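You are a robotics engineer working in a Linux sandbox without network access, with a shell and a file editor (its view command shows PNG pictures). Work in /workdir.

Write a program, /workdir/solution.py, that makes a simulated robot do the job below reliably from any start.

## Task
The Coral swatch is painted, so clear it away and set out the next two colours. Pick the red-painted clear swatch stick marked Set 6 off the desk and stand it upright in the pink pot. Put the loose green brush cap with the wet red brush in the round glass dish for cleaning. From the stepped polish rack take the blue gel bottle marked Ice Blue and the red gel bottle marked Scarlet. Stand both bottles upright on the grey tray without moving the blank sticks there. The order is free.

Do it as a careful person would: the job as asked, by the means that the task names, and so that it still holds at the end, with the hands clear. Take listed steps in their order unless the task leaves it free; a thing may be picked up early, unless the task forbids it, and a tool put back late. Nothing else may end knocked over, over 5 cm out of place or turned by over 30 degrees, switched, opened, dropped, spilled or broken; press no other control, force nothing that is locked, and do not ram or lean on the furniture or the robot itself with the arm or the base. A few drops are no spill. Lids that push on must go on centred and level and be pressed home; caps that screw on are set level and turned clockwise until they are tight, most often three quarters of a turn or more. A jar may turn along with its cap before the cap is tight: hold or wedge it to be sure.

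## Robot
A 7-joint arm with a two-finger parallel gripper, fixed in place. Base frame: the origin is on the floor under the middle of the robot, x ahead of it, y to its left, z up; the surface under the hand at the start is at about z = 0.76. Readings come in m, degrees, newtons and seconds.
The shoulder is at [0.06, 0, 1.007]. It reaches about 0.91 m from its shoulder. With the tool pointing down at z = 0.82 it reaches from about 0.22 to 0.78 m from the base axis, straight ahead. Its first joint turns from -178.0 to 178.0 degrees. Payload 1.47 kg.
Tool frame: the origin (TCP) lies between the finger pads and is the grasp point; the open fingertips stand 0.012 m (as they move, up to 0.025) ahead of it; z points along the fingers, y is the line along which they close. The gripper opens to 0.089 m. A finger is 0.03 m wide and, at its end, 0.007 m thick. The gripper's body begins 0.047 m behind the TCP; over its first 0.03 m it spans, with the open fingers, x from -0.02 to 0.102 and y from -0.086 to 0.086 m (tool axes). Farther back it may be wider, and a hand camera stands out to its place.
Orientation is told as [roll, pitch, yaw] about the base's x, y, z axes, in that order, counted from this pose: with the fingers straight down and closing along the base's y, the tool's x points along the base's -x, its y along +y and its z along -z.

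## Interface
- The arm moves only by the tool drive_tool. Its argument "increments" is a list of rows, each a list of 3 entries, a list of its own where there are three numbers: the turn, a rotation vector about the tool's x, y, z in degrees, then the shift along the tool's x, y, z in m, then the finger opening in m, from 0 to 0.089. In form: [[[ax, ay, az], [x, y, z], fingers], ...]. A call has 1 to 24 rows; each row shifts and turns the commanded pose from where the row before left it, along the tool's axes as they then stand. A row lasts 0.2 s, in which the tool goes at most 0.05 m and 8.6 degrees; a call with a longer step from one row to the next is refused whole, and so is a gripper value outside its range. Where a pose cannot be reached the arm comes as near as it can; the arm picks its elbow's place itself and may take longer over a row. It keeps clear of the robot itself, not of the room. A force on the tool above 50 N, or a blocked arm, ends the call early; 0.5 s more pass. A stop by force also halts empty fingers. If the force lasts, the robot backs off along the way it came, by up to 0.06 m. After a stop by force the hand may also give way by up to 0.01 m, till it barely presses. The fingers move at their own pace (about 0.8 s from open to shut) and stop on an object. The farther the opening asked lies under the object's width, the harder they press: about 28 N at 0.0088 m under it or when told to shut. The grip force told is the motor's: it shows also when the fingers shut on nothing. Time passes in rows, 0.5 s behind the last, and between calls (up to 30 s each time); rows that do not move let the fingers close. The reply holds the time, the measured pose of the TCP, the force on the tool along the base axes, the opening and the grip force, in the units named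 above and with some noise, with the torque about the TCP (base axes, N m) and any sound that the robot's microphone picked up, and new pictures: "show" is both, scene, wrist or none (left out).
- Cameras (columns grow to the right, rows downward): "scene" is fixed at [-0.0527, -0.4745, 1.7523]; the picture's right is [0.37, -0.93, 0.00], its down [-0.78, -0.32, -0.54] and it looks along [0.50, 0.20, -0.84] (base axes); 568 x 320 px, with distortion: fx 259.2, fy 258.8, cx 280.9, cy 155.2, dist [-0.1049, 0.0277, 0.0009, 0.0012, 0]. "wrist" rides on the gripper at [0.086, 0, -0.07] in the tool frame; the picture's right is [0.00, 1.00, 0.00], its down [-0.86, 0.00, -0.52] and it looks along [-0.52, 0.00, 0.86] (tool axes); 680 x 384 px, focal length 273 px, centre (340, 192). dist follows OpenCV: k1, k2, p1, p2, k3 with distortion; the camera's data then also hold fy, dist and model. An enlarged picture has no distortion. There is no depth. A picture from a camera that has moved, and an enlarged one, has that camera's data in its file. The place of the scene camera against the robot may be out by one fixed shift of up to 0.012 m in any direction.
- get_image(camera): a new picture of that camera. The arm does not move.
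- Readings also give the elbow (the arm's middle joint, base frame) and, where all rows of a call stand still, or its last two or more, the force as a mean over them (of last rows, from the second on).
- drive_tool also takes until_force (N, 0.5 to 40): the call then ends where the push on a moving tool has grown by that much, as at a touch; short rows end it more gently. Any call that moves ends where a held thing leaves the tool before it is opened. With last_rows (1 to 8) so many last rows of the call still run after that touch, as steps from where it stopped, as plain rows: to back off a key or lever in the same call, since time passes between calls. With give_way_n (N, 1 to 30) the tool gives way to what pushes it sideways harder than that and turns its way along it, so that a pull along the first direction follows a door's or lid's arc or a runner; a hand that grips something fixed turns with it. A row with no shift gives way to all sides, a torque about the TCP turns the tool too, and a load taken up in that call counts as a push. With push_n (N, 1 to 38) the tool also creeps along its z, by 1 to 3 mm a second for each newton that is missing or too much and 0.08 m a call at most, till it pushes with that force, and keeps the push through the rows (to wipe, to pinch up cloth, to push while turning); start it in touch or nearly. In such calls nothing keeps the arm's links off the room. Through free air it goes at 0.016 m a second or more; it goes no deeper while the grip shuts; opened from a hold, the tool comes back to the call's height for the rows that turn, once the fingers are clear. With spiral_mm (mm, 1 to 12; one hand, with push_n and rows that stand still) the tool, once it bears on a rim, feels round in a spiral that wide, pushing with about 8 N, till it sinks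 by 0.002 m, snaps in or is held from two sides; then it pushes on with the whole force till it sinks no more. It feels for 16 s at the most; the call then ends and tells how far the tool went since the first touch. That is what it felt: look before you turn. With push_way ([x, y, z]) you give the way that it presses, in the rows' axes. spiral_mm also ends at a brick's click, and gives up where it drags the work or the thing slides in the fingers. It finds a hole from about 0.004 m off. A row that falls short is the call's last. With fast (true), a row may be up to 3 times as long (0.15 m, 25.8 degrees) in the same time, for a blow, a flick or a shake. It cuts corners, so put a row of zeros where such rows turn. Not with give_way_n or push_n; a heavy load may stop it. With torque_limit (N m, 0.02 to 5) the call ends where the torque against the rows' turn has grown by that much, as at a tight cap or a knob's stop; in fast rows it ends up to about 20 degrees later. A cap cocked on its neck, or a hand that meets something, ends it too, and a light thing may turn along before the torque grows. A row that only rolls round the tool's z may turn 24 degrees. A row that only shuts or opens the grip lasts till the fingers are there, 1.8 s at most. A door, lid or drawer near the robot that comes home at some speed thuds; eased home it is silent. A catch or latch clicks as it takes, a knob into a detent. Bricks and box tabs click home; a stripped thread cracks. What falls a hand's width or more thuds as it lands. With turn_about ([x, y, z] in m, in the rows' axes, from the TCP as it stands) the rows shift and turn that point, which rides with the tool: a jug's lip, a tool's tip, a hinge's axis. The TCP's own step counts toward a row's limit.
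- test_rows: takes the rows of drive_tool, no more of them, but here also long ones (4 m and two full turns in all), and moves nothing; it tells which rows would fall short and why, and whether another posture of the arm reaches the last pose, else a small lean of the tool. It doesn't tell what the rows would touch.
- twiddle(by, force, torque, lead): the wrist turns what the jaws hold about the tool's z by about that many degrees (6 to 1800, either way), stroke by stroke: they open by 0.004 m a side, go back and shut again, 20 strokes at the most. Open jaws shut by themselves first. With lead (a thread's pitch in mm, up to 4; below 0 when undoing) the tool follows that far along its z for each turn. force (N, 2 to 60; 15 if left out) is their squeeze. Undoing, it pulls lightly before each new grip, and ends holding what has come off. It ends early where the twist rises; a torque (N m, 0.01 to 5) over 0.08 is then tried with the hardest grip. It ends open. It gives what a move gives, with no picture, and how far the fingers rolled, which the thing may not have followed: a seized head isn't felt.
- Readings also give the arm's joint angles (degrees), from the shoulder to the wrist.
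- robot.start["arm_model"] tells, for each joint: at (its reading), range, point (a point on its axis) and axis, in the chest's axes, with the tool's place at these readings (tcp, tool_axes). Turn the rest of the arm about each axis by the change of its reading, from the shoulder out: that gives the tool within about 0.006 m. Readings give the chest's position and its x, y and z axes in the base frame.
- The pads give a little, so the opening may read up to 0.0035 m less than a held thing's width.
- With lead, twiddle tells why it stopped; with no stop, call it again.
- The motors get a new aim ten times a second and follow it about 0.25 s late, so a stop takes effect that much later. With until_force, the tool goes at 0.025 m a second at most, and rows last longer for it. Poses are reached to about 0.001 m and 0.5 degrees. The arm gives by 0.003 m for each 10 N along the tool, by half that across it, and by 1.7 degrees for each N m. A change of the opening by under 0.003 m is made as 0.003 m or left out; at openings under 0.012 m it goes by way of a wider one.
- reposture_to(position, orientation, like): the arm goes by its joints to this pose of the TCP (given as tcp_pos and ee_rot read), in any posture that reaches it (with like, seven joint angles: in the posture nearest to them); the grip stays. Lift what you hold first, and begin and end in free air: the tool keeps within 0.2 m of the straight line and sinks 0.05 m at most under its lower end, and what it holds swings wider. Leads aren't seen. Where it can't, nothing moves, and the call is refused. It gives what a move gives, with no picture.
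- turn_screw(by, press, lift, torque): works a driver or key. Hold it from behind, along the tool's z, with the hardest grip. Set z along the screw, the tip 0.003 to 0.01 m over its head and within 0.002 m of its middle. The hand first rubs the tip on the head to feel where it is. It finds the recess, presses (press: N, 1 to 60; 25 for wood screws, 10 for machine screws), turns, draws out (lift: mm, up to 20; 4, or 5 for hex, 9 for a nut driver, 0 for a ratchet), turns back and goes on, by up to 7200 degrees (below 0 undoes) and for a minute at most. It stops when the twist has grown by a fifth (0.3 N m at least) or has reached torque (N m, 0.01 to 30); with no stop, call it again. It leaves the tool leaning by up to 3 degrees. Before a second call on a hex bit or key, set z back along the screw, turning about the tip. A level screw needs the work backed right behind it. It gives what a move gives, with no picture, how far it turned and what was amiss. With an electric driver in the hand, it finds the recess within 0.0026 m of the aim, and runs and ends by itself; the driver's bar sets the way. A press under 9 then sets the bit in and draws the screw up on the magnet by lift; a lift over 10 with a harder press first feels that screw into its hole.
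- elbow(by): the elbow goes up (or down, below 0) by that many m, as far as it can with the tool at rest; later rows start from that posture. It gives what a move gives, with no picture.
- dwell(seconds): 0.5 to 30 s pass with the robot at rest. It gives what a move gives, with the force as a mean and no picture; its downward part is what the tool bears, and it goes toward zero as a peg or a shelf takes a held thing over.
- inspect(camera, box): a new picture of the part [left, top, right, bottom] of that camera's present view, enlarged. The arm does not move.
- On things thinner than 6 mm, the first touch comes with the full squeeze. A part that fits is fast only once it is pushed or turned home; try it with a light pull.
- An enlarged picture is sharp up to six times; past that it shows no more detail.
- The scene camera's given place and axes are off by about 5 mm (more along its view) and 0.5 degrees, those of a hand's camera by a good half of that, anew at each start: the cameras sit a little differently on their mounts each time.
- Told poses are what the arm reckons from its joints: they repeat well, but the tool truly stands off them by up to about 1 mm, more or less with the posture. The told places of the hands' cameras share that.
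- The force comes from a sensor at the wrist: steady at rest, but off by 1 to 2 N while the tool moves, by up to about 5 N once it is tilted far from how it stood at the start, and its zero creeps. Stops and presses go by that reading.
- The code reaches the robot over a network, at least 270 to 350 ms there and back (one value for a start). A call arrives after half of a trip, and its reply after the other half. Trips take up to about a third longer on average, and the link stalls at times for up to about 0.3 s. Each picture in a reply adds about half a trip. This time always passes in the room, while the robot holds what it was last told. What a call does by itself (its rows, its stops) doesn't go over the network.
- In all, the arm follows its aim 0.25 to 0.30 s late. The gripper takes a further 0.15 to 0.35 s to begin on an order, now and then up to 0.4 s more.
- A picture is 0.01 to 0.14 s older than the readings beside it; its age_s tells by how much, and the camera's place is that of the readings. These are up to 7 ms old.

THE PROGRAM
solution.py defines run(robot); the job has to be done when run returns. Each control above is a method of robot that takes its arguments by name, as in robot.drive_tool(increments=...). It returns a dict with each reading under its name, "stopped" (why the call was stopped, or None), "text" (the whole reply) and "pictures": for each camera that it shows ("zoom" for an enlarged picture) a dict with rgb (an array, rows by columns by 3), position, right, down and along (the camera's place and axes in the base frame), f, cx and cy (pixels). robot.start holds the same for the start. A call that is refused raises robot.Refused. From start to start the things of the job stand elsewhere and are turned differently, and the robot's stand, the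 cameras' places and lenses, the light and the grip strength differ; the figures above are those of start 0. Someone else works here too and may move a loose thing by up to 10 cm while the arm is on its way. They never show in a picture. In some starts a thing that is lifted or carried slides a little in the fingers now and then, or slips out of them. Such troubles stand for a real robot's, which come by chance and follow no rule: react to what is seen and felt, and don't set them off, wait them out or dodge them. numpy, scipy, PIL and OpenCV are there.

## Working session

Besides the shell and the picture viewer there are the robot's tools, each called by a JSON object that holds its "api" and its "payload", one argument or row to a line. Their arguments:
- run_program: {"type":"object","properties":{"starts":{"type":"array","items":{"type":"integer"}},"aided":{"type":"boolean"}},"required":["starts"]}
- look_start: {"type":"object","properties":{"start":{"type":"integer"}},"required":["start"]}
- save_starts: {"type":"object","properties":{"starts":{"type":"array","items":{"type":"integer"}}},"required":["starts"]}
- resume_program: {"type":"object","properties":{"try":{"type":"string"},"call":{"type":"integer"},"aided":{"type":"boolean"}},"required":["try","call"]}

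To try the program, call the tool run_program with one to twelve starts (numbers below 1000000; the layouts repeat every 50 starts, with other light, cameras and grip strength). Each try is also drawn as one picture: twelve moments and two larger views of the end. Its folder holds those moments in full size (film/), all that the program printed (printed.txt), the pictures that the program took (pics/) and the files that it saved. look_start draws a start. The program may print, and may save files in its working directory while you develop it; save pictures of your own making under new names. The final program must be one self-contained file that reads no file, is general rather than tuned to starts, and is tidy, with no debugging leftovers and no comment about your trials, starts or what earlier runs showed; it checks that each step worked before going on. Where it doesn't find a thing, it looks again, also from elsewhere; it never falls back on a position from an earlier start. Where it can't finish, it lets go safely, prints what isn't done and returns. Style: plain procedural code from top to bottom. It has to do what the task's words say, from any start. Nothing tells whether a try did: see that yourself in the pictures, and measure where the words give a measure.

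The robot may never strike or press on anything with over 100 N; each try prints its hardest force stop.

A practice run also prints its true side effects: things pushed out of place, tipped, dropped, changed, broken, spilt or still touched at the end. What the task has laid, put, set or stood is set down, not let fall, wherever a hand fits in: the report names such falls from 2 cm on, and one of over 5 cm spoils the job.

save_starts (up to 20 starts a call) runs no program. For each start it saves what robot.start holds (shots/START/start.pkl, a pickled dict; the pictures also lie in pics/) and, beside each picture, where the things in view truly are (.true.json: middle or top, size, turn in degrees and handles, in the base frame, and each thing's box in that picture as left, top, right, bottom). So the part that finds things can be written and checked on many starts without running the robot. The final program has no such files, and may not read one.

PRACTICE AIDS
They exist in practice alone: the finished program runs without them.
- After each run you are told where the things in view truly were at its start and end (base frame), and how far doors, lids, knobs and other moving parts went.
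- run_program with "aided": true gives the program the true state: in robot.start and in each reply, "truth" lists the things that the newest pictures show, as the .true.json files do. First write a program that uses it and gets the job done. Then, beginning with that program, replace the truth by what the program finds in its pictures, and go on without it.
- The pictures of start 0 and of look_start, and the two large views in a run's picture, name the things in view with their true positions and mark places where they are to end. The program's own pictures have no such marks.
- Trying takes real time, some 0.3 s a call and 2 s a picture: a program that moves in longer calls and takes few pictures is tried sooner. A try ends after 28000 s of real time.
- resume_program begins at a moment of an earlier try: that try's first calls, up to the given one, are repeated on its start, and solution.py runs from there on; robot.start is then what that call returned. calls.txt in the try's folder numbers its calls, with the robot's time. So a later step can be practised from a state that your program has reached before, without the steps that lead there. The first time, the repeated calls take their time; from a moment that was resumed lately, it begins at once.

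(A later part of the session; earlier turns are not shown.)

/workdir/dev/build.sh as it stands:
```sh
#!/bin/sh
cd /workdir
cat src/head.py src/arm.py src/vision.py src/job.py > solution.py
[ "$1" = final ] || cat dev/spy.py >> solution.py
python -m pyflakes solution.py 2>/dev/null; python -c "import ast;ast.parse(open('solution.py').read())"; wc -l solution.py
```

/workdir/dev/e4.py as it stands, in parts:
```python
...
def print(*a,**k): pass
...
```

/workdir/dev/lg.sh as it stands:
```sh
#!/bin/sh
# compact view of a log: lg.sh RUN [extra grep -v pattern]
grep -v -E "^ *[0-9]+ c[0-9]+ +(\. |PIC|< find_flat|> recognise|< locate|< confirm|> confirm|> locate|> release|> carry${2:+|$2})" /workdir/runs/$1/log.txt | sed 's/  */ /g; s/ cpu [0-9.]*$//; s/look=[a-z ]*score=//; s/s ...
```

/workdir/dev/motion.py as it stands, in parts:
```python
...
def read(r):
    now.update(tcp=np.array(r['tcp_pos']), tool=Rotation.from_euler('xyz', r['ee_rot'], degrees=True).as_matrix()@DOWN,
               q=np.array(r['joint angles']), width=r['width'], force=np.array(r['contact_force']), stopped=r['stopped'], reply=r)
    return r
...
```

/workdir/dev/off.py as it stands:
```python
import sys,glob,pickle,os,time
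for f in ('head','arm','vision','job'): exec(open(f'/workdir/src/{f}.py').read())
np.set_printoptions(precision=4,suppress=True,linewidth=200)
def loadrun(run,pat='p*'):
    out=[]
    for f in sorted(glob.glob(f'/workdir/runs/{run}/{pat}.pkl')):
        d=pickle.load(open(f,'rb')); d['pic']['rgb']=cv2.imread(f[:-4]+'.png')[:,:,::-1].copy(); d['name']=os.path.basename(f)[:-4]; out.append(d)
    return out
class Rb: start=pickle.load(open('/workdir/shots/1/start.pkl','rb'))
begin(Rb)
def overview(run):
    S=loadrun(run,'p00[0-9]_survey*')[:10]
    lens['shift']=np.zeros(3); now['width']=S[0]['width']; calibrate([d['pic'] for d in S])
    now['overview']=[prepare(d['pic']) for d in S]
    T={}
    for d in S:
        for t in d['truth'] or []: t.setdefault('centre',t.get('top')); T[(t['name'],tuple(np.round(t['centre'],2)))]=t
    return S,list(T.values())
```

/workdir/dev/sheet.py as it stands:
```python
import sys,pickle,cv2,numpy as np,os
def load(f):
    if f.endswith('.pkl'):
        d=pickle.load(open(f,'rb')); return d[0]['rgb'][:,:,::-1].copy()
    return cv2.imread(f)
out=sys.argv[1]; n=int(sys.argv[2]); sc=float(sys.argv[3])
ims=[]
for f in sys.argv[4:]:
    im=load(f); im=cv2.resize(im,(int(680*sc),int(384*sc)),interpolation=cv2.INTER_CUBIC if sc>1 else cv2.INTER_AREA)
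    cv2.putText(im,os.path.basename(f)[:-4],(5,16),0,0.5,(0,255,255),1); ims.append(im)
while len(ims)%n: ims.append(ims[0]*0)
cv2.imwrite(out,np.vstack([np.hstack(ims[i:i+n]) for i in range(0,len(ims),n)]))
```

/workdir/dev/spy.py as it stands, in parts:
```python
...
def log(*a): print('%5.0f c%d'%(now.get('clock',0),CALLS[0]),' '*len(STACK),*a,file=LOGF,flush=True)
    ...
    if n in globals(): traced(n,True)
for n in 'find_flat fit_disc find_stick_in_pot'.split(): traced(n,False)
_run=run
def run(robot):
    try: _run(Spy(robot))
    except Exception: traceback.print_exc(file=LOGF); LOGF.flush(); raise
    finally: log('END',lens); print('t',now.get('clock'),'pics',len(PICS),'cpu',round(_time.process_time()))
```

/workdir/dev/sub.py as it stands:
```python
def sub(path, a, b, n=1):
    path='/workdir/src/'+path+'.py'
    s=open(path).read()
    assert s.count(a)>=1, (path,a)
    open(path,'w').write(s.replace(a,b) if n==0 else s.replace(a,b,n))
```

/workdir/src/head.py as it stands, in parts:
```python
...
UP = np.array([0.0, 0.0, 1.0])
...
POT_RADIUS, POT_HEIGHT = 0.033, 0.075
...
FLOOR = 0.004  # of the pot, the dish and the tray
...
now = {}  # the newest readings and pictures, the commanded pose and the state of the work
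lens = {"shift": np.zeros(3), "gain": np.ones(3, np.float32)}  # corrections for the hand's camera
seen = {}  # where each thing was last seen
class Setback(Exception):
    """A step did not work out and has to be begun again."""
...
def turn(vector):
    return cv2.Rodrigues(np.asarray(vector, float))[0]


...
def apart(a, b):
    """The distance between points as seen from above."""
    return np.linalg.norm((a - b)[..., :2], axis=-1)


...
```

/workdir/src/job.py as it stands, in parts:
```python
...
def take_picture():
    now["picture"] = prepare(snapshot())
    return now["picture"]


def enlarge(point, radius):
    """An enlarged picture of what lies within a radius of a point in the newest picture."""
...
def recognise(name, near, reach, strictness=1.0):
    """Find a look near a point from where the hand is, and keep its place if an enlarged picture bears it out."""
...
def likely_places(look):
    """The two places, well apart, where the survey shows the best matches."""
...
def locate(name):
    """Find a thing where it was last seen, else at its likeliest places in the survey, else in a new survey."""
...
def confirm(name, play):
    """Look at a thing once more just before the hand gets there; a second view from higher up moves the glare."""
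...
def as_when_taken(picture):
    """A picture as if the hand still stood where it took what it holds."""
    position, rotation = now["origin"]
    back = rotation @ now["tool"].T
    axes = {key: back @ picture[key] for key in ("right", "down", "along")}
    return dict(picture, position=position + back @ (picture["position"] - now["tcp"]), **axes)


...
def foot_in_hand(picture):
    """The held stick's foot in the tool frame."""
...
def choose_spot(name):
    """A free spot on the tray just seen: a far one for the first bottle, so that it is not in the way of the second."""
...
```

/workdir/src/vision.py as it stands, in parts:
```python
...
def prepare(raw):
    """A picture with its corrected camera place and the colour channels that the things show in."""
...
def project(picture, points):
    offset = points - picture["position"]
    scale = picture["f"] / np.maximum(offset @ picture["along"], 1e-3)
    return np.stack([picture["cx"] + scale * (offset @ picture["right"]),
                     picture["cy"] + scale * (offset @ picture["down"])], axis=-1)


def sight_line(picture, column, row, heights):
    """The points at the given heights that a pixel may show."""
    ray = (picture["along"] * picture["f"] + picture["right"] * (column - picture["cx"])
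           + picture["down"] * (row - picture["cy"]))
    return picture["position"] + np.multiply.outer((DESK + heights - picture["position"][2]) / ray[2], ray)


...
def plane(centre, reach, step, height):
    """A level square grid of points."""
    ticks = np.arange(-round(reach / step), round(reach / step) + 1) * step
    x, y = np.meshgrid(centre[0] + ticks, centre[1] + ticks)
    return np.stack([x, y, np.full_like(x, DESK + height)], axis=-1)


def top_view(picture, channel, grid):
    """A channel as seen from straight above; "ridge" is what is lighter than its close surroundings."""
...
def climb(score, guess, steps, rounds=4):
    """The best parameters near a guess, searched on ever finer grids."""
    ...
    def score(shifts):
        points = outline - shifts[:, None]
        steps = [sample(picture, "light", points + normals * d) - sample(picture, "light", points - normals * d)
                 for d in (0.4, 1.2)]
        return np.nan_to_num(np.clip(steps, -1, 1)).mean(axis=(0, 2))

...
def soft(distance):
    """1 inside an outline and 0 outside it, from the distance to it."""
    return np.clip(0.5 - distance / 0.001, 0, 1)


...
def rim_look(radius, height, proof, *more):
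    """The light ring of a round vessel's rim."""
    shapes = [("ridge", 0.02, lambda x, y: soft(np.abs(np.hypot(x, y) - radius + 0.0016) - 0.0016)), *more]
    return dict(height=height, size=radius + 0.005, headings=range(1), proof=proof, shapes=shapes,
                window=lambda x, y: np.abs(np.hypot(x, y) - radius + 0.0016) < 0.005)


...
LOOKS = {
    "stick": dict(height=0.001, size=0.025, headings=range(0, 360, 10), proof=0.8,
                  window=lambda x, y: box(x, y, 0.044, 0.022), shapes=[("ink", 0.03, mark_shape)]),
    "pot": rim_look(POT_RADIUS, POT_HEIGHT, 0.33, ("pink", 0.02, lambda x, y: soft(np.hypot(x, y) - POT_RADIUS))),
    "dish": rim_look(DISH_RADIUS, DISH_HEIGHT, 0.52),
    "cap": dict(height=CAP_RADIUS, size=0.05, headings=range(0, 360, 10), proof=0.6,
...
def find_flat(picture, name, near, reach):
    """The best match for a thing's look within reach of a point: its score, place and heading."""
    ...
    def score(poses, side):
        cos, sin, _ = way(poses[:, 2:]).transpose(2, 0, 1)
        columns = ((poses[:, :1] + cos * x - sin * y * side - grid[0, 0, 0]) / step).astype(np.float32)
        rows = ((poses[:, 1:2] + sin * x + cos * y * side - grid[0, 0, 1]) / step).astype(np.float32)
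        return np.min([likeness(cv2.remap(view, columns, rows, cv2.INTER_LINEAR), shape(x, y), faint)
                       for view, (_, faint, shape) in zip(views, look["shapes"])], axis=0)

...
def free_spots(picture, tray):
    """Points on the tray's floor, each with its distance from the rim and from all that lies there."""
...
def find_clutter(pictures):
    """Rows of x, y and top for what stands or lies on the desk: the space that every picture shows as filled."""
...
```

```bash
cd /workdir; dev/lg.sh 055_start118 | sed -n 1,75p
```

```text
 0 c0 > attempt stick fn fn False
 0 c0 > survey
 55 c35 < recognise = {0.7792 [0.37 0.0838 0.835 ] h0} TRUE [0.368, 0.083, 0.798] yaw 132.0 tilt 0
 64 c40 < recognise = {0.8897 [ 0.3995 -0.5416 0.791 ] h0} TRUE [0.398, -0.541, 0.775] yaw 39.0 tilt 0
 64 c40 > find_stick
 84 c46 < recognise = {0.96 [ 0.2915 -0.2616 0.761 ] h155.4} TRUE [0.308, -0.27, 0.762] yaw -25.0 tilt 0
 84 c46 < find_stick = {0.96 [ 0.2915 -0.2616 0.761 ] h155.4}
 84 c46 > pinch 0.066 52
 98 c54 < recognise = {0.8806 [ 0.2897 -0.2603 0.761 ] h154.6} TRUE [0.308, -0.27, 0.762] yaw -25.0 tilt 0
 111 c60 < pinch = [ 0.3316 -0.2801 0.7873]
 114 c62 INHAND swatch stick [-4. 0. 37.] tilt 0 w 0.0104
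 114 c62 > foot_in_hand pic
 114 c62 < foot_in_hand = [0.0267 0.0006 0.0769]
 114 c62 > stand_in_pot [0.0267 0.0006 0.0769] 38
 157 c72 INHAND swatch stick [-4. -0. 37.] tilt 85 w 0.0104
 157 c73 < recognise = {0.6908 [0.369 0.0841 0.835 ] h0} TRUE [0.368, 0.083, 0.798] yaw 132.0 tilt 0
 157 c73 > foot_in_hand pic
 157 c73 ! foot_in_hand the stick is not in the fingers as it was taken
 157 c73 ! stand_in_pot the stick is not in the fingers as it was taken
 157 c73 > recover stick
 204 c83 > set_down 0.0586 1.5
 210 c85 < set_down = True
 226 c96 < recognise = {0.7796 [0.3699 0.0837 0.835 ] h0} TRUE [0.368, 0.083, 0.798] yaw 132.0 tilt 0
 226 c96 > stick_in_pot
 232 c101 < recognise = {0.7287 [0.3697 0.0835 0.835 ] h0} TRUE [0.368, 0.083, 0.798] yaw 132.0 tilt 0
 232 c102 < find_stick_in_pot pic [0.3697 0.0835 0.835 ] = {0.3093 h22.18 lean=29.68 foot=[0.3547 0.0834 0.764 ] up=[0.4585 0.187 0.8688]} TRUE [0.308, -0.268, 0.762] yaw
 242 c108 < recognise = {0.7411 [0.3685 0.0839 0.835 ] h0} TRUE [0.368, 0.083, 0.798] yaw 132.0 tilt 0
 242 c109 < find_stick_in_pot pic [0.3685 0.0839 0.835 ] = {0.2979 h105.3 lean=13.87 foot=[0.3849 0.0889 0.764 ] up=[-0.0632 0.2312 0.9709]} TRUE [0.308, -0.268, 0.762] y
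 254 c115 < recognise = {0.7272 [0.3691 0.083 0.835 ] h0} TRUE [0.368, 0.083, 0.798] yaw 132.0 tilt 0
 254 c116 < find_stick_in_pot pic [0.3691 0.083 0.835 ] = {0.2923 h277.6 lean=34 foot=[0.374 0.1063 0.764 ] up=[ 0.0744 -0.5542 0.829 ]} TRUE [0.308, -0.268, 0.762] yaw -
 254 c116 > find_stick
 265 c122 < recognise = {0.9611 [ 0.2912 -0.26 0.761 ] h156} TRUE [0.308, -0.268, 0.762] yaw -25.0 tilt 0
 265 c122 < find_stick = {0.9611 [ 0.2912 -0.26 0.761 ] h156}
 265 c122 > pinch 0.066 52
 280 c130 < recognise = {0.8749 [ 0.2893 -0.2587 0.761 ] h155.4} TRUE [0.308, -0.268, 0.762] yaw -25.0 tilt 0
 292 c136 < pinch = [ 0.3316 -0.2779 0.7873]
 294 c138 INHAND swatch stick [-4. -0. 37.] tilt 0 w 0.0104
 294 c138 > foot_in_hand pic
 294 c138 < foot_in_hand = [0.0267 0.0009 0.077 ]
 294 c138 > stand_in_pot [0.0267 0.0009 0.077 ] 38
 338 c148 INHAND swatch stick [-4. 0. 37.] tilt 84 w 0.0104
 338 c149 < recognise = {0.6991 [0.3691 0.0843 0.835 ] h0} TRUE [0.368, 0.083, 0.798] yaw 132.0 tilt 0
 338 c149 > foot_in_hand pic
 338 c149 ! foot_in_hand the stick is not in the fingers as it was taken
 338 c149 ! stand_in_pot the stick is not in the fingers as it was taken
 338 c149 > recover stick
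 384 c159 > set_down 0.057 1.5
 390 c161 < set_down = True
 407 c172 < recognise = {0.7792 [0.3697 0.0838 0.835 ] h0} TRUE [0.368, 0.083, 0.798] yaw 132.0 tilt 0
 407 c172 > stick_in_pot
 412 c177 < recognise = {0.728 [0.3698 0.0837 0.835 ] h0} TRUE [0.368, 0.083, 0.798] yaw 132.0 tilt 0
 412 c178 < find_stick_in_pot pic [0.3698 0.0837 0.835 ] = {0.2757 h91.96 lean=22.64 foot=[0.3549 0.0736 0.764 ] up=[-0.0132 0.3848 0.9229]} TRUE [0.307, -0.268, 0.762] y
 422 c184 < recognise = {0.74 [0.3683 0.0839 0.835 ] h0} TRUE [0.368, 0.083, 0.798] yaw 132.0 tilt 0
 422 c185 < find_stick_in_pot pic [0.3683 0.0839 0.835 ] = {0.2533 h262 lean=37.08 foot=[0.3563 0.1216 0.764 ] up=[-0.0837 -0.597 0.7978]} TRUE [0.307, -0.268, 0.762] yaw
 434 c191 < recognise = {0.7259 [0.3687 0.0831 0.835 ] h0} TRUE [0.368, 0.083, 0.798] yaw 132.0 tilt 0
 434 c192 < find_stick_in_pot pic [0.3687 0.0831 0.835 ] = {0.271 h14.53 lean=39.35 foot=[0.3361 0.0596 0.764 ] up=[0.6138 0.1591 0.7733]} TRUE [0.307, -0.268, 0.762] yaw
 434 c192 > find_stick
 445 c198 < recognise = {0.961 [ 0.2907 -0.26 0.761 ] h156.4} TRUE [0.307, -0.268, 0.762] yaw -24.0 tilt 0
 445 c198 < find_stick = {0.961 [ 0.2907 -0.26 0.761 ] h156.4}
 445 c198 > pinch 0.066 52
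 459 c206 < recognise = {0.8758 [ 0.289 -0.2586 0.761 ] h155.6} TRUE [0.307, -0.268, 0.762] yaw -24.0 tilt 0
 471 c212 < pinch = [ 0.3318 -0.2782 0.7874]
 474 c214 INHAND swatch stick [-4. 0. 37.] tilt 0 w 0.0104
 474 c214 > foot_in_hand pic
 474 c214 < foot_in_hand = [0.0271 0.0011 0.0776]
 474 c214 > stand_in_pot [0.0271 0.0011 0.0776] 38
 518 c224 INHAND swatch stick [-3. 1. 37.] tilt 85 w 0.0104
 518 c225 < recognise = {0.703 [0.3695 0.084 0.835 ] h0} TRUE [0.368, 0.083, 0.798] yaw 132.0 tilt 0
 518 c225 > foot_in_hand pic
 518 c225 ! foot_in_hand the stick is not in the fingers as it was taken
 518 c225 ! stand_in_pot the stick is not in the fingers as it was taken
 518 c225 > recover stick
 564 c235 > set_down 0.057 1.5
 570 c237 < set_down = True
 587 c248 < recognise = {0.7757 [0.3698 0.0838 0.835 ] h0} TRUE [0.368, 0.083, 0.798] yaw 132.0 tilt 0
```

```bash
cd /workdir; grep -n "find_flat pic stick" runs/055_start118/log.txt | sed -n 1,40p | cut -c1-200 | awk 'NR>0' | grep -E "c62|c73|c138|c149"; ls runs/055_start118/*.png | sed -n 17,23p; python dev/sheet.py /tmp/s.png 2 1 $(ls runs/055_start118/p018*.png runs/055_start118/p019*.png runs/055_start118/p020*.png runs/055_start118/p017*.png)
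```

```text
103:  114 c62    < find_flat pic stick [ 0.2897 -0.2603  0.761 ] 0.012 = {look=stick score=0.8373 place=[ 0.2897 -0.2593  0.761 ] heading=155}  cpu 0.2
104:  114 c62    < find_flat pic stick [ 0.2897 -0.2603  0.761 ] 0.012 = {look=stick score=0.5622 place=[ 0.278 -0.254  0.761] heading=153.2}  cpu 0.2
127:  157 c73     < find_flat pic stick [ 0.2897 -0.2603  0.761 ] 0.012 = {look=stick score=0.4697 place=[ 0.2887 -0.2599  0.761 ] heading=155.4}  cpu 0.6
128:  157 c73     < find_flat pic stick [ 0.2897 -0.2603  0.761 ] 0.012 = {look=stick score=0.07689 place=[ 0.2807 -0.2631  0.761 ] heading=136}  cpu 0.3
239:  294 c138    < find_flat pic stick [ 0.2893 -0.2587  0.761 ] 0.012 = {look=stick score=0.8277 place=[ 0.2895 -0.2575  0.761 ] heading=155.6}  cpu 0.2
240:  294 c138    < find_flat pic stick [ 0.2893 -0.2587  0.761 ] 0.012 = {look=stick score=0.5728 place=[ 0.2785 -0.2526  0.761 ] heading=154}  cpu 0.2
263:  338 c149     < find_flat pic stick [ 0.2893 -0.2587  0.761 ] 0.012 = {look=stick score=0.5288 place=[ 0.2875 -0.2584  0.761 ] heading=155.6}  cpu 0.3
264:  338 c149     < find_flat pic stick [ 0.2893 -0.2587  0.761 ] 0.012 = {look=stick score=0.06649 place=[ 0.3006 -0.2571  0.761 ] heading=144.6}  cpu 0.3
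runs/055_start118/p015_find_stick_locate_rec_z.png
runs/055_start118/p016_pinch_confirm_rec.png
runs/055_start118/p017_pinch_confirm_rec_z.png
runs/055_start118/p018_stick.png
runs/055_start118/p019_stand_in_pot_confirm_rec.png
runs/055_start118/p020_stand_in_pot_confirm_rec_z.png
runs/055_start118/p021_stick_locate_rec.png
```

View /tmp/s.png

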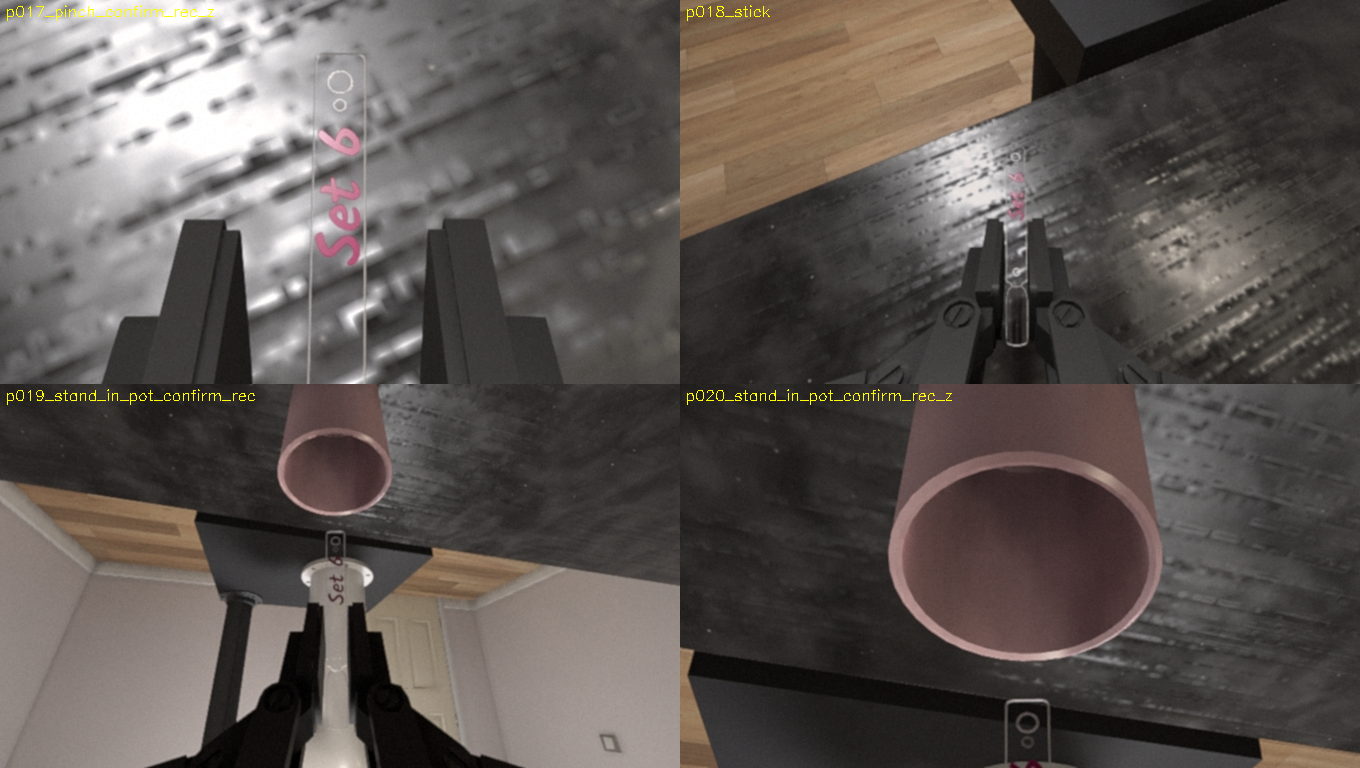

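```bash
cd /workdir; dev/lg.sh 055_start108 | grep -E "tray|choose" | head -20; echo; dev/lg.sh 055_start115 | sed -n '/attempt red/,/take_standing/p' | head -20;  grep -n -B4 "choose_spot" runs/055_start108/log.txt | grep PIC | cut -c1-100;  grep -n -B6 "> choose_spot" runs/055_start115/log.txt | grep PIC | cut -c1-100
```

```text
 311 c186 > choose_spot blue
 311 c186 < choose_spot = [ 0.5298 -0.6382 0.764 ]
 348 c212 > choose_spot blue
 348 c212 < choose_spot = [ 0.5346 -0.5811 0.764 ]
 380 c236 > choose_spot red
 380 c236 < choose_spot = [ 0.5278 -0.6075 0.764 ]

 636 c382 > attempt red fn fn False
 643 c388 < recognise = {0.7793 [ 0.5806 -0.5977 0.764 ] h-1} TRUE [0.58, -0.595, 0.764] yaw -90.0 tilt 0
 643 c388 > choose_spot red
 643 c388 < choose_spot = [ 0.5286 -0.5552 0.764 ]
 651 c394 < fit_disc pic red [0.9176 0.1385 0.845 ] = (0.9648,[0.9119 0.1383 0.8593])
 651 c394 < recognise = {0.8218 [0.9119 0.1383 0.8593] h0} TRUE [0.908, 0.138, 0.817] yaw -106.0 tilt 0
 651 c394 > take_standing red
 823 c500 > attempt red fn fn True
 823 c500 > bottle_is_done red
 831 c506 < recognise = {0.7728 [ 0.5804 -0.5976 0.764 ] h0} TRUE [0.58, -0.595, 0.764] yaw -90.0 tilt 0
 831 c508 < fit_disc pic red [ 0.5272 -0.5556 0.828 ] = (0.9812,[ 0.5259 -0.5547 0.8241])
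 831 c508 < recognise = {0.6149 [ 0.5259 -0.5547 0.8241] h0} TRUE [0.526, -0.555, 0.783] yaw -165.0 tilt 0
 831 c508 < bottle_is_done = True
 831 c508 < attempt = True
 835 c509 END {'shift': array([-0.0022, -0.0012, 0.0023]), 'gain': array([1.013 , 1.0032, 0.985 ], dtype=float32)}
317-  311 c186     PIC p039_blue_locate_rec_z
382-  348 c212    PIC p047_blue_rec_z
439-  380 c236     PIC p055_red_locate_rec_z
353-  343 c195     PIC p044_blue_locate_rec
355-  343 c196     PIC p045_blue_locate_rec_z
424-  386 c226     PIC p052_blue_locate_rec
426-  386 c227     PIC p053_blue_locate_rec_z
562-  499 c297     PIC p070_blue_locate_rec
564-  499 c298     PIC p071_blue_locate_rec_z
747-  643 c387     PIC p096_red_locate_rec
749-  643 c388     PIC p097_red_locate_rec_z
811-  680 c413    PIC p104_red_rec
814-  680 c414    PIC p105_red_rec_z
845-  734 c434     PIC p106_red_locate_rec
847-  734 c435     PIC p107_red_locate_rec_z
```

```bash
cd /workdir; sed -n 376,386p runs/055_start108/log.txt | cut -c1-190;  sed -n 808,820p runs/055_start115/log.txt | cut -c1-190; python dev/sheet.py /tmp/s.png 2 1 runs/055_start108/p046*.png runs/055_start108/p047*.png runs/055_start115/p104*.png runs/055_start115/p105*.png runs/055_start112/p021*.png runs/055_start112/p022*.png
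```

```text
  347 c209    . drive 10 [ 0.3911 -0.4505  0.925 ] q [-30.  11. -27. 146. -10. -31.  11.] F [-0.2, -0.3, -1.0] w 0.0152 27.8  
  348 c210    . drive 3 [ 0.4472 -0.5248  0.9245] q [-39.  24. -20. 125. -19. -24.  22.] F [-0.1, -0.8, -0.7] w 0.0152 27.4  
  348 c210   > recognise tray [ 0.5813 -0.5982  0.764 ] 0.12
  348 c211    PIC p046_blue_rec
  348 c211    INHAND brush cap [-20.   0.  25.] tilt 0 w 0.0152
  348 c211    < find_flat pic tray [ 0.5813 -0.5982  0.764 ] 0.12 = {look=tray score=0.8294 place=[ 0.5879 -0.6025  0.764 ] heading=0}  cpu 0.4
  348 c212    PIC p047_blue_rec_z
  348 c212    < find_flat pic tray [ 0.5879 -0.6025  0.764 ] 0.008 = {look=tray score=0.8434 place=[ 0.5886 -0.6016  0.764 ] heading=0}  cpu 0.3
  348 c212   < recognise = {look=tray score=0.8434 place=[ 0.5886 -0.6016  0.764 ] heading=0} TRUE [0.58, -0.595, 0.764] yaw -90.0 tilt 0 cpu 0.8
  348 c212   > choose_spot blue
  348 c212   < choose_spot = [ 0.5346 -0.5811  0.764 ]  cpu 0.1
  679 c411    . drive 10 [ 0.4209 -0.4283  0.9251] q [-27.  12. -26. 146.  -9. -32.  11.] F [-0.6, -0.6, 0.2] w 0.0163 27.7  
  680 c412    . drive 1 [ 0.4387 -0.4475  0.9254] q [-29.  15. -24. 140. -12. -30.  14.] F [-0.7, -0.7, 0.4] w 0.0163 27.9  
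  680 c412   > recognise tray [ 0.5806 -0.5977  0.764 ] 0.12
  680 c413    PIC p104_red_rec
  680 c413    INHAND brush cap [-17.  -0.  21.] tilt 0 w 0.0163
  680 c413    < find_flat pic tray [ 0.5806 -0.5977  0.764 ] 0.12 = {look=tray score=0.6905 place=[ 0.6023 -0.6061  0.764 ] heading=91.5}  cpu 0.4
  680 c414    PIC p105_red_rec_z
  680 c414    < find_flat pic tray [ 0.6023 -0.6061  0.764 ] 0.008 = {look=tray score=0.6472 place=[ 0.6006 -0.6064  0.764 ] heading=91}  cpu 0.3
  680 c414   < recognise = {look=tray score=0.6472 place=[ 0.6006 -0.6064  0.764 ] heading=91} TRUE [0.58, -0.595, 0.764] yaw -90.0 tilt 0 cpu 0.8
  680 c414   > choose_spot red
  680 c414   ! choose_spot there is no room on the tray
  680 c414   > recover red
  680 c414    > carry [0.9011 0.1368 0.8575] R[ 9. 55.] 0.17 (0.46,0.56) False
```

View /tmp/s.png

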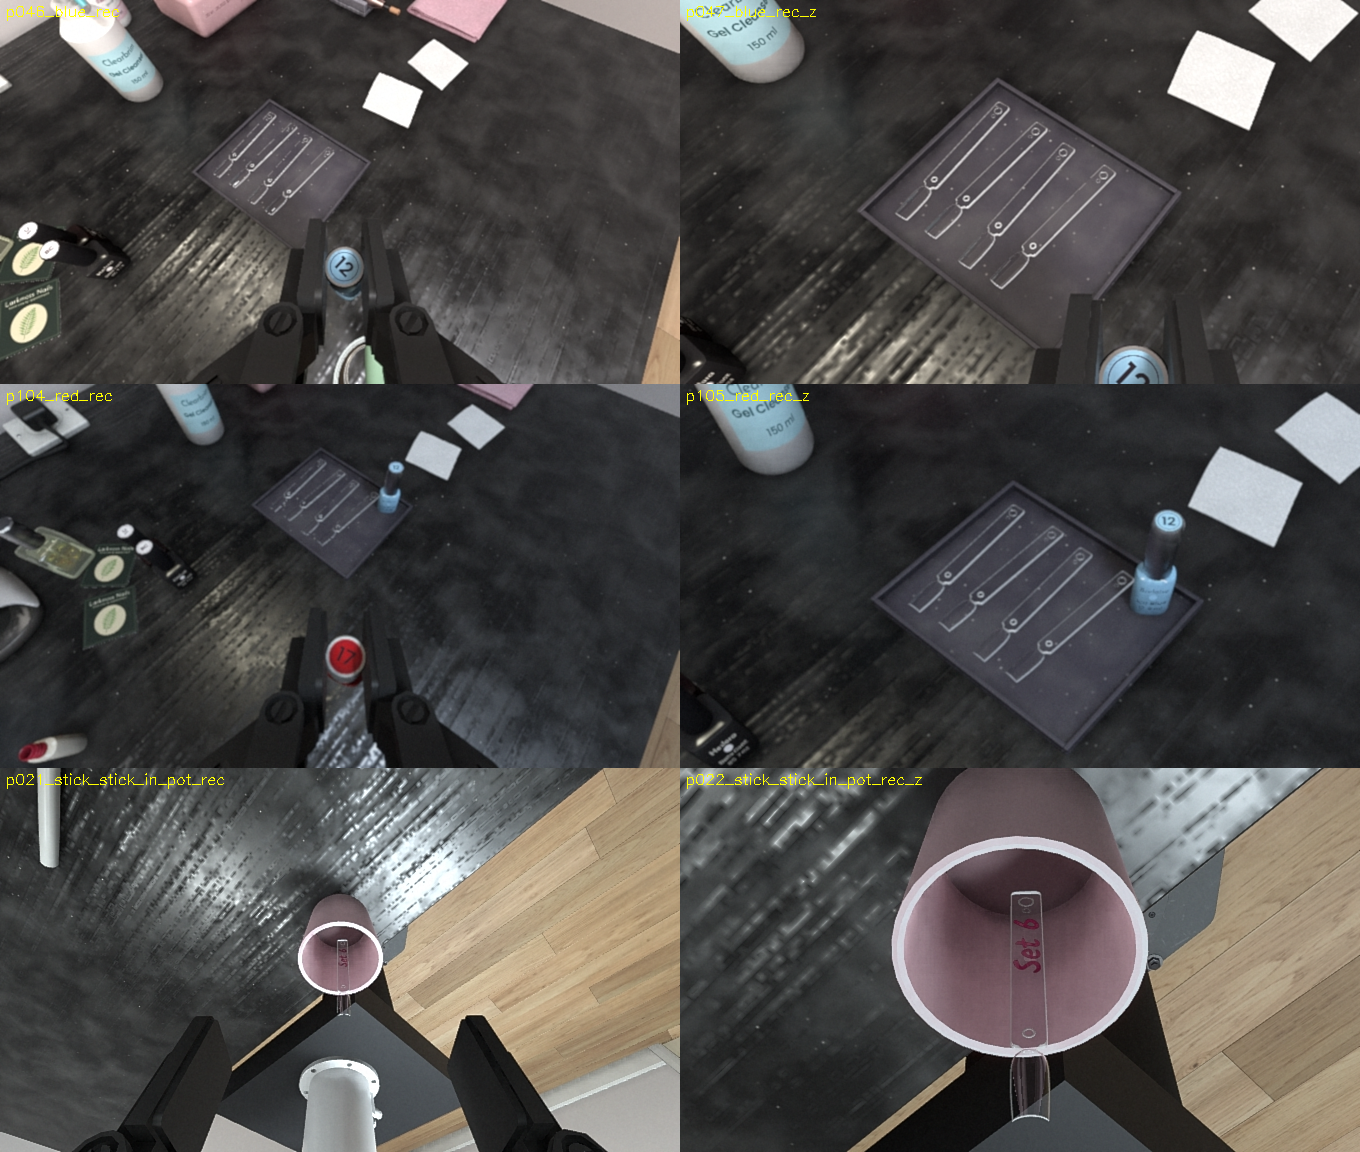

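```bash
cd /workdir
cat > dev/ev11.py <<'EOF'
exec(open('/workdir/dev/off.py').read())
import re
def track(before, picture, place):
    step=0.001
    pattern = top_view(before, "ridge", plane(place, 0.055, step, FLOOR))
    view = top_view(picture, "ridge", plane(place, 0.175, step, FLOOR))
    fits=[]
    for angle in range(-45,46,3):
        resp=cv2.matchTemplate(view, ndimage.rotate(pattern, -angle, reshape=False, order=1), cv2.TM_CCOEFF_NORMED)
        _,fit,_,(c,r)=cv2.minMaxLoc(resp)
        resp[max(0,r-8):r+9,max(0,c-8):c+9]=0; resp[112:129,112:129]=0
        fits.append((fit,angle,c-120,r-120,resp.max()))
    return max(fits)[:4], max(f[4] for f in fits)
for run in sorted(sum((glob.glob('/workdir/runs/'+g) for g in sys.argv[1:]),[])):
    run=run.split('/')[-1]; L=open(f'/workdir/runs/{run}/log.txt').read().split('\n')
    before=None; last=None
    for i,l in enumerate(L):
        m=re.search(r'PIC (\S+)',l)
        if m: last=m[1]
        if '> choose_spot' in l and 'locate_rec_z' in last: before=last
        m=re.search(r'c\d+   > recognise tray \[([^\]]*)\] 0.12',l)
        if m:
            place=np.array([float(v) for v in m[1].split()]); nxt=[re.search(r'PIC (\S+)',x)[1] for x in L[i:i+6] if 'PIC' in x]
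            out=[]
            for n in nxt[:2]:
                a,b=loadrun(run,before)[0],loadrun(run,n)[0]; lens.update(a['lens'])
                (f,an,dx,dy),other=track(prepare(a['pic']),prepare(b['pic']),place)
                out.append('%.2f a%d (%d,%d) other %.2f'%(f,an,dx,dy,other))
            print(run,n[:9],' | '.join(out))
EOF
python dev/ev11.py '05[345]_*'
```

```text
053_start69 p043_blue 0.57 a0 (0,0) other 0.31 | 0.68 a0 (0,0) other 0.37
053_start69 p059_red_ 0.42 a0 (0,-1) other 0.22 | 0.55 a0 (1,-1) other 0.25
054_start103 p043_blue 0.52 a0 (0,-1) other 0.28 | 0.74 a0 (0,-1) other 0.34
054_start103 p059_red_ 0.48 a0 (0,-1) other 0.25 | 0.69 a0 (0,-1) other 0.32
055_start104 p053_blue 0.47 a0 (0,0) other 0.25 | 0.67 a0 (0,0) other 0.34
055_start104 p069_red_ 0.44 a0 (0,0) other 0.24 | 0.67 a0 (0,0) other 0.33
055_start105 p047_blue 0.44 a0 (-1,-1) other 0.24 | 0.49 a0 (0,-1) other 0.28
055_start105 p063_red_ 0.45 a0 (-2,-1) other 0.27 | 0.53 a0 (-2,-1) other 0.30
055_start106 p043_blue 0.49 a0 (-1,0) other 0.30 | 0.69 a0 (-1,0) other 0.36
055_start106 p059_red_ 0.40 a0 (-2,1) other 0.27 | 0.59 a0 (-2,1) other 0.35
055_start107 p051_blue 0.52 a0 (0,0) other 0.27 | 0.70 a0 (0,0) other 0.33
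055_start107 p067_red_ 0.45 a0 (1,-1) other 0.24 | 0.67 a0 (1,-1) other 0.31
055_start108 p047_blue 0.46 a0 (1,-1) other 0.26 | 0.59 a0 (1,-1) other 0.30
055_start108 p063_red_ 0.40 a0 (2,-1) other 0.24 | 0.58 a0 (2,-1) other 0.31
055_start109 p043_blue 0.45 a0 (-1,1) other 0.22 | 0.57 a0 (-1,0) other 0.28
055_start109 p059_red_ 0.44 a0 (0,1) other 0.23 | 0.64 a0 (0,0) other 0.29
055_start111 p043_blue 0.45 a0 (3,2) other 0.28 | 0.62 a0 (3,2) other 0.33
055_start111 p059_red_ 0.44 a0 (3,3) other 0.23 | 0.67 a0 (3,3) other 0.31
055_start114 p043_blue 0.51 a0 (1,0) other 0.26 | 0.63 a0 (1,0) other 0.27
055_start114 p059_red_ 0.38 a0 (1,-1) other 0.18 | 0.44 a0 (1,-1) other 0.21
055_start115 p089_blue 0.45 a0 (1,-1) other 0.26 | 0.70 a0 (1,-1) other 0.36
055_start115 p105_red_ 0.43 a0 (1,-1) other 0.25 | 0.68 a0 (1,-1) other 0.36
055_start115 p115_red_ 0.41 a0 (1,-2) other 0.23 | 0.63 a0 (1,-2) other 0.32
055_start118 p166_blue 0.47 a0 (1,0) other 0.29 | 0.71 a0 (1,0) other 0.38
055_start118 p182_red_ 0.43 a0 (1,-1) other 0.27 | 0.66 a0 (1,0) other 0.35
```

```bash
cd /workdir; cat > dev/ev12.py <<'EOF'
exec(open('/workdir/dev/off.py').read())
import re
A=LOOKS['pot']
V={'old':A,
 'ramp':rim_look(POT_RADIUS, POT_HEIGHT, 0.33, ("pink", 0.02, lambda x, y: np.clip((POT_RADIUS-np.hypot(x, y))/0.0032,0,1))),
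 'wide':dict(rim_look(POT_RADIUS, POT_HEIGHT, 0.33, ("pink", 0.02, lambda x, y: np.clip((POT_RADIUS+0.0005-np.hypot(x, y))/0.004,0,1))))}
res={k:[] for k in V}; neg={k:[] for k in V}
for run in sorted(sum((glob.glob('/workdir/runs/'+g) for g in sys.argv[1:]),[])):
    run=run.split('/')[-1]; L=open(f'/workdir/runs/{run}/log.txt').read().split('\n'); n=0
    for i,l in enumerate(L):
        m=re.search(r'< find_flat pic (pot|dish) \[([^\]]*)\] 0.008',l)
        if m and n<9:
            n+=1
            name=re.search(r'PIC (\S+)',L[i-1])[1]; d=loadrun(run,name)[0]; lens.update(d['lens']); p=prepare(d['pic']); place=np.array([float(v) for v in m[2].split()])
            for k in V:
                LOOKS['pot']=V[k]
                if m[1]=='pot':
                    f=find_flat(p,'pot',place,0.008); res[k].append((round(f['score'],2),run[-8:],name[:4],round(apart(f['place'],place)*1000,1)))
                else:
                    q=sight_line(p,*project(p,place),POT_HEIGHT); neg[k].append(round(find_flat(p,'pot',q,0.02)['score'],2))
for k in V: print(k,sorted(res[k])[:7],'median',np.median([r[0] for r in res[k]]),'neg',sorted(neg[k])[-3:])
EOF
python dev/ev12.py '05[2345]_*'
```

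```text
old [(0.33, 'start112', 'p022', np.float64(0.6)), (0.35, 'start112', 'p020', np.float64(1.8)), (0.41, 'start112', 'p011', np.float64(0.4)), (0.48, 'start103', 'p022', np.float64(0.4)), (0.48, 'start103', 'p022', np.float64(0.4)), (0.48, 'start103', 'p063', np.float64(1.1)), (0.48, 'start103', 'p067', np.float64(0.4))] median 0.7 neg [0.09, 0.09, 0.1]
ramp [(0.49, 'start112', 'p022', np.float64(1.2)), (0.53, 'start112', 'p020', np.float64(1.3)), (0.57, 'start112', 'p011', np.float64(1.2)), (0.59, 'start108', 'p024', np.float64(0.5)), (0.6, '_start68', 'p022', np.float64(1.3)), (0.6, '_start68', 'p063', np.float64(1.3)), (0.6, 'start103', 'p022', np.float64(0.5))] median 0.64 neg [0.12, 0.12, 0.12]
wide [(0.48, 'start112', 'p022', np.float64(1.2)), (0.52, 'start112', 'p020', np.float64(1.2)), (0.56, 'start112', 'p011', np.float64(1.2)), (0.59, 'start103', 'p022', np.float64(0.6)), (0.6, 'start103', 'p022', np.float64(0.5)), (0.6, 'start103', 'p063', np.float64(0.5)), (0.6, 'start103', 'p067', np.float64(0.5))] median 0.65 neg [0.12, 0.12, 0.12]
```

```bash
cd /workdir; cat > /tmp/t2.py <<'EOF'
import sys; sys.path.insert(0,'/workdir/dev')
from sub import sub
sub('vision','''    "pot": rim_look(POT_RADIUS, POT_HEIGHT, 0.33, ("pink", 0.02, lambda x, y: soft(np.hypot(x, y) - POT_RADIUS))),
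''','''    "pot": rim_look(POT_RADIUS, POT_HEIGHT, 0.35,
                    ("pink", 0.02, lambda x, y: np.clip((POT_RADIUS - np.hypot(x, y)) / 0.0032, 0, 1))),
''')
sub('vision','''    poses = np.array(list(itertools.product(range(0, 360, 4), range(2, 40, 2), np.linspace(-0.016, 0.016, 9))), float)
    fit, pose = max((climb(lambda moved: score(moved, side), guess, [1.5, 0.7, 0.001])
                     for side in (1, -1) for guess in poses[np.argsort(-score(poses, side))[:4]]), key=lambda f: f[0])
''','''    poses = np.array(list(itertools.product(range(0, 360, 4), range(2, 40, 2), np.linspace(-0.016, 0.016, 9))), float)
    fits = []
    for side in (1, -1):
        scores = np.concatenate([score(part, side) for part in np.array_split(poses, 40)])
        fits += [climb(partial(score, side=side), guess, [1.5, 0.7, 0.001]) for guess in poses[np.argsort(-scores)[:4]]]
    fit, pose = max(fits, key=lambda found: found[0])
''')
sub('vision','''    fits = [climb(lambda poses: score(poses, side), np.array(pose), steps, 3)
''','''    fits = [climb(partial(score, side=side), np.array(pose), steps, 3)
''')
sub('vision','''def find_stick_in_pot(picture, pot):
''','''def tray_movement(before, picture, place):
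    """How well the outlines on the tray match between two pictures, and their shift in x and y and their turn."""
    step, reach = 0.001, 0.12
    pattern = top_view(before, "ridge", plane(place, 0.055, step, FLOOR))
    view = top_view(picture, "ridge", plane(place, 0.055 + reach, step, FLOOR))
    matches = []
    for angle in range(-45, 46, 3):
        turned = ndimage.rotate(pattern, -angle, reshape=False, order=1)
        _, fit, _, corner = cv2.minMaxLoc(cv2.matchTemplate(view, turned, cv2.TM_CCOEFF_NORMED))
        matches.append((fit, *(np.array(corner) * step - reach), angle))
    return max(matches)


def find_stick_in_pot(picture, pot):
''')
sub('job','''def choose_spot(name):
    """A free spot on the tray just seen: a far one for the first bottle, so that it is not in the way of the second."""
    tray = seen["tray"]
    points, room = free_spots(now["close-up"], tray)
''','''def choose_spot(name, picture):
    """A free spot on the tray: a far one for the first bottle, so that it is not in the way of the second."""
    tray = seen["tray"]
    points, room = free_spots(picture, tray)
''')
sub('job','''def take_standing(name):
''','''def confirm_spot(spot, before):
    """Where a spot on the tray is by now, in case the tray has been moved since an earlier picture."""
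    tray = seen["tray"]["place"]
    take_picture()
    fit, x, y, angle = tray_movement(before, enlarge(tray, 0.12), tray)
    if fit < 0.3:
        confirm("tray", 0.03)
    elif np.hypot(x, y) > 0.006 or angle:
        return tray + [x, y, 0] + turn(UP * np.radians(angle)) @ (spot - tray)
    return spot


def take_standing(name):
''')
sub('job','''    tray = locate("tray")["place"]
    spot = choose_spot(name)
''','''    locate("tray")
    tray_picture = now["close-up"]
    spot = choose_spot(name, tray_picture)
''')
sub('job','''    if recognise("tray", tray, 0.12) and apart(seen["tray"]["place"], tray) > 0.008:
        spot = choose_spot(name)
''','''    spot = confirm_spot(spot, tray_picture)
''')
sub('job','''def foot_in_hand(picture):
    """The held stick's foot in the tool frame."""
    found = find_flat(as_when_taken(picture), "stick", seen["stick"]["place"], 0.012)
    left_behind = find_flat(picture, "stick", seen["stick"]["place"], 0.012)
    if found["score"] < max(0.55, left_behind["score"]):
        raise Setback("the stick is not in the fingers as it was taken")
    position, rotation = now["origin"]
''','''def foot_in_hand():
    """The held stick's foot in the tool frame, from an enlarged part of the newest picture."""
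    (position, rotation), mark = now["origin"], seen["stick"]["place"]
    picture = enlarge(now["tcp"] + now["tool"] @ rotation.T @ (mark - position), 0.04)
    found = find_flat(as_when_taken(picture), "stick", mark, 0.012)
    left_behind = find_flat(picture, "stick", mark, 0.012)
    if found["score"] < max(0.45, left_behind["score"]):
        raise Setback("the stick is not in the fingers as it was taken")
''')
sub('job','''        if moved < 0.008 and np.linalg.norm(foot_in_hand(now["picture"]) - foot) < 0.004:
            break
        foot = foot_in_hand(now["picture"])
''','''        before, foot = foot, foot_in_hand()
        if moved < 0.008 and np.linalg.norm(foot - before) < 0.004:
            break
''')
sub('job','''    foot = foot_in_hand(take_picture())
''','''    take_picture()
    foot = foot_in_hand()
''')
EOF
python /tmp/t2.py; sed -i "s/for n in 'find_flat fit_disc find_stick_in_pot'/for n in 'find_flat fit_disc find_stick_in_pot tray_movement'/; s/round(_time.process_time()))/round(_time.process_time()),'MB',__import__('resource').getrusage(0).ru_maxrss\/\/1024)/" dev/spy.py; dev/build.sh; awk 'length>120 {print FILENAME":"FNR": "length}' src/*.py
cat > /tmp/e.py <<'EOF'
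exec(open('/workdir/dev/off.py').read())
import resource
rss=lambda: resource.getrusage(0).ru_maxrss//1024
print(rss())
a,b=loadrun('055_start108','p039*')[0],loadrun('055_start108','p047*')[0]; lens.update(a['lens'])
A,B=prepare(a['pic']),prepare(b['pic']); place=np.array([0.5813,-0.5982,0.764])
R=turn(UP*np.radians(15)); C=dict(B,position=place+R@(B['position']-place)+[0.05,-0.03,0],**{k:R@B[k] for k in('right','down','along')})
print(tray_movement(A,C,place),rss())
d=loadrun('055_start112','p023*')[0]; lens.update(d['lens']); print(find_stick_in_pot(prepare(d['pic']),np.array([0.2595,-0.197,0.835])),rss())
overview('055_start112'); print(rss()); now['clutter']=find_clutter(now['overview']); print(rss(),len(now['clutter']))
for l in LOOKS: likely_places(l); print(l,rss())
EOF
python /tmp/e.py
```

```text
1422 solution.py
82
(0.6646877527236938, np.float64(0.05200000000000002), np.float64(-0.031), 15) 126
{'score': 0.8464597242699009, 'heading': np.float64(137.12800000000001), 'lean': np.float64(10.3752), 'foot': array([ 0.2471, -0.1891,  0.764 ]), 'up': array([-0.132 ,  0.1225,  0.9836])} 146Traceback (most recent call last):
  File "/tmp/e.py", line 10, in <module>
    overview('055_start112'); print(rss()); now['clutter']=find_clutter(now['overview']); print(rss(),len(now['clutter']))
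    ~~~~~~~~^^^^^^^^^^^^^^^^
  File "<string>", line 13, in overview
IndexError: list index out of range
```

```bash
cd /workdir; sed -i "s/'p00\[0-9\]_survey\*'/'p00[0-9]_*survey*'/" dev/off.py; python /tmp/e.py 2>&1 | tail -12
```

```text
{'score': 0.8464597242699009, 'heading': np.float64(137.12800000000001), 'lean': np.float64(10.3752), 'foot': array([ 0.2471, -0.1891,  0.764 ]), 'up': array([-0.132 ,  0.1225,  0.9836])} 146
339
339 4291
stick 339
pot 339
dish 339
cap 339
tray 339
blue 339
red 339
fallen blue 339
fallen red 339
```

{"api": "run_program", "payload": {
  "starts": [118],
  "aided": true
}}

```text
start 118: the program ran to its end; ended at 446 s after 261 calls; force stops 0; side effects: none; picture: runs/056_start118/film.png
truly, at the start (base frame, m): swatch stick middle [0.308, -0.27, 0.762], turned -25.0 degrees; brush pot middle [0.368, 0.083, 0.798], turned 132.0 degrees; gel polish bottle middle [0.84, 0.179, 0.785], turned -121.0 degrees; swatch tray top [0.58, -0.595, 0.763], turned -90.0 degrees; gel polish bottle middle [0.908, 0.138, 0.817], turned -106.0 degrees; brush cap middle [0.566, -0.336, 0.768], turned 16.0 degrees; glass dish middle [0.398, -0.541, 0.775], turned 39.0 degrees; emery board middle [0.5, 0.18, 0.762], turned -82.0 degrees; marker pen middle [0.501, -0.061, 0.766], turned 17.0 degrees; marker cap middle [0.517, -0.112, 0.766], turned 17.0 degrees; gel polish box lid middle [0.614, -0.058, 0.779], turned to -0.0 degrees (shut 0.0, open 150.0)
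truly, at the end (base frame, m): brush pot middle [0.368, 0.083, 0.798], turned 132.0 degrees; gel polish bottle middle [0.529, -0.635, 0.783], turned 172.0 degrees; swatch tray top [0.58, -0.595, 0.763], turned -90.0 degrees; gel polish bottle middle [0.527, -0.554, 0.783], turned -165.0 degrees; brush cap middle [0.401, -0.544, 0.783], turned 33.0 degrees; glass dish middle [0.398, -0.542, 0.775], turned 40.0 degrees; brush cap middle [0.527, -0.554, 0.797], turned -165.0 degrees; brush cap middle [0.529, -0.635, 0.797], turned 172.0 degrees; swatch stick middle [0.555, -0.597, 0.765], turned 86.0 degrees; swatch stick middle [0.582, -0.595, 0.765], turned 91.0 degrees; swatch tray middle [0.58, -0.595, 0.764], turned -90.0 degrees; swatch stick middle [0.609, -0.597, 0.765], turned 88.0 degrees; swatch stick middle [0.636, -0.595, 0.765], turned 93.0 degrees; brush cap middle [0.646, -0.421, 0.794], turned -89.0 degrees; brush cap middle [0.673, -0.42, 0.794], turned 3.0 degrees; cleanser pump middle [0.799, -0.58, 0.888], slid to -0.0 (shut 0.0, open 0.012)
truly, parts that move: gel polish box lid turns from 0 (shut) to 150 (open) degrees: -0 at the start, -0 to -0 on the way, -0 at the end; nail tip case lid turns from 0 (shut) to 115 (open) degrees: -0 at the start, -0 to -0 on the way, -0 at the end; ten second key slides from 0 (shut) to 2 (open) mm: -0 at the start, -0 to -0 on the way, -0 at the end; thirty second key slides from 0 (shut) to 2 (open) mm: -0 at the start, -0 to -0 on the way, -0 at the end; sixty second key slides from 0 (shut) to 2 (open) mm: -0 at the start, -0 to -0 on the way, -0 at the end; low heat key slides from 0 (shut) to 2 (open) mm: -0 at the start, -0 to -0 on the way, -0 at the end; cleanser pump slides from 0 (shut) to 12 (open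) mm: -0 at the start, -0 to -0 on the way, -0 at the end
Done: swatch stick upright in the pink pot.
Done: brush cap in the glass dish.
Done: Ice Blue bottle on the tray.
Done: Scarlet bottle on the tray.
t 445.6 pics 81 cpu 52 MB 313
```

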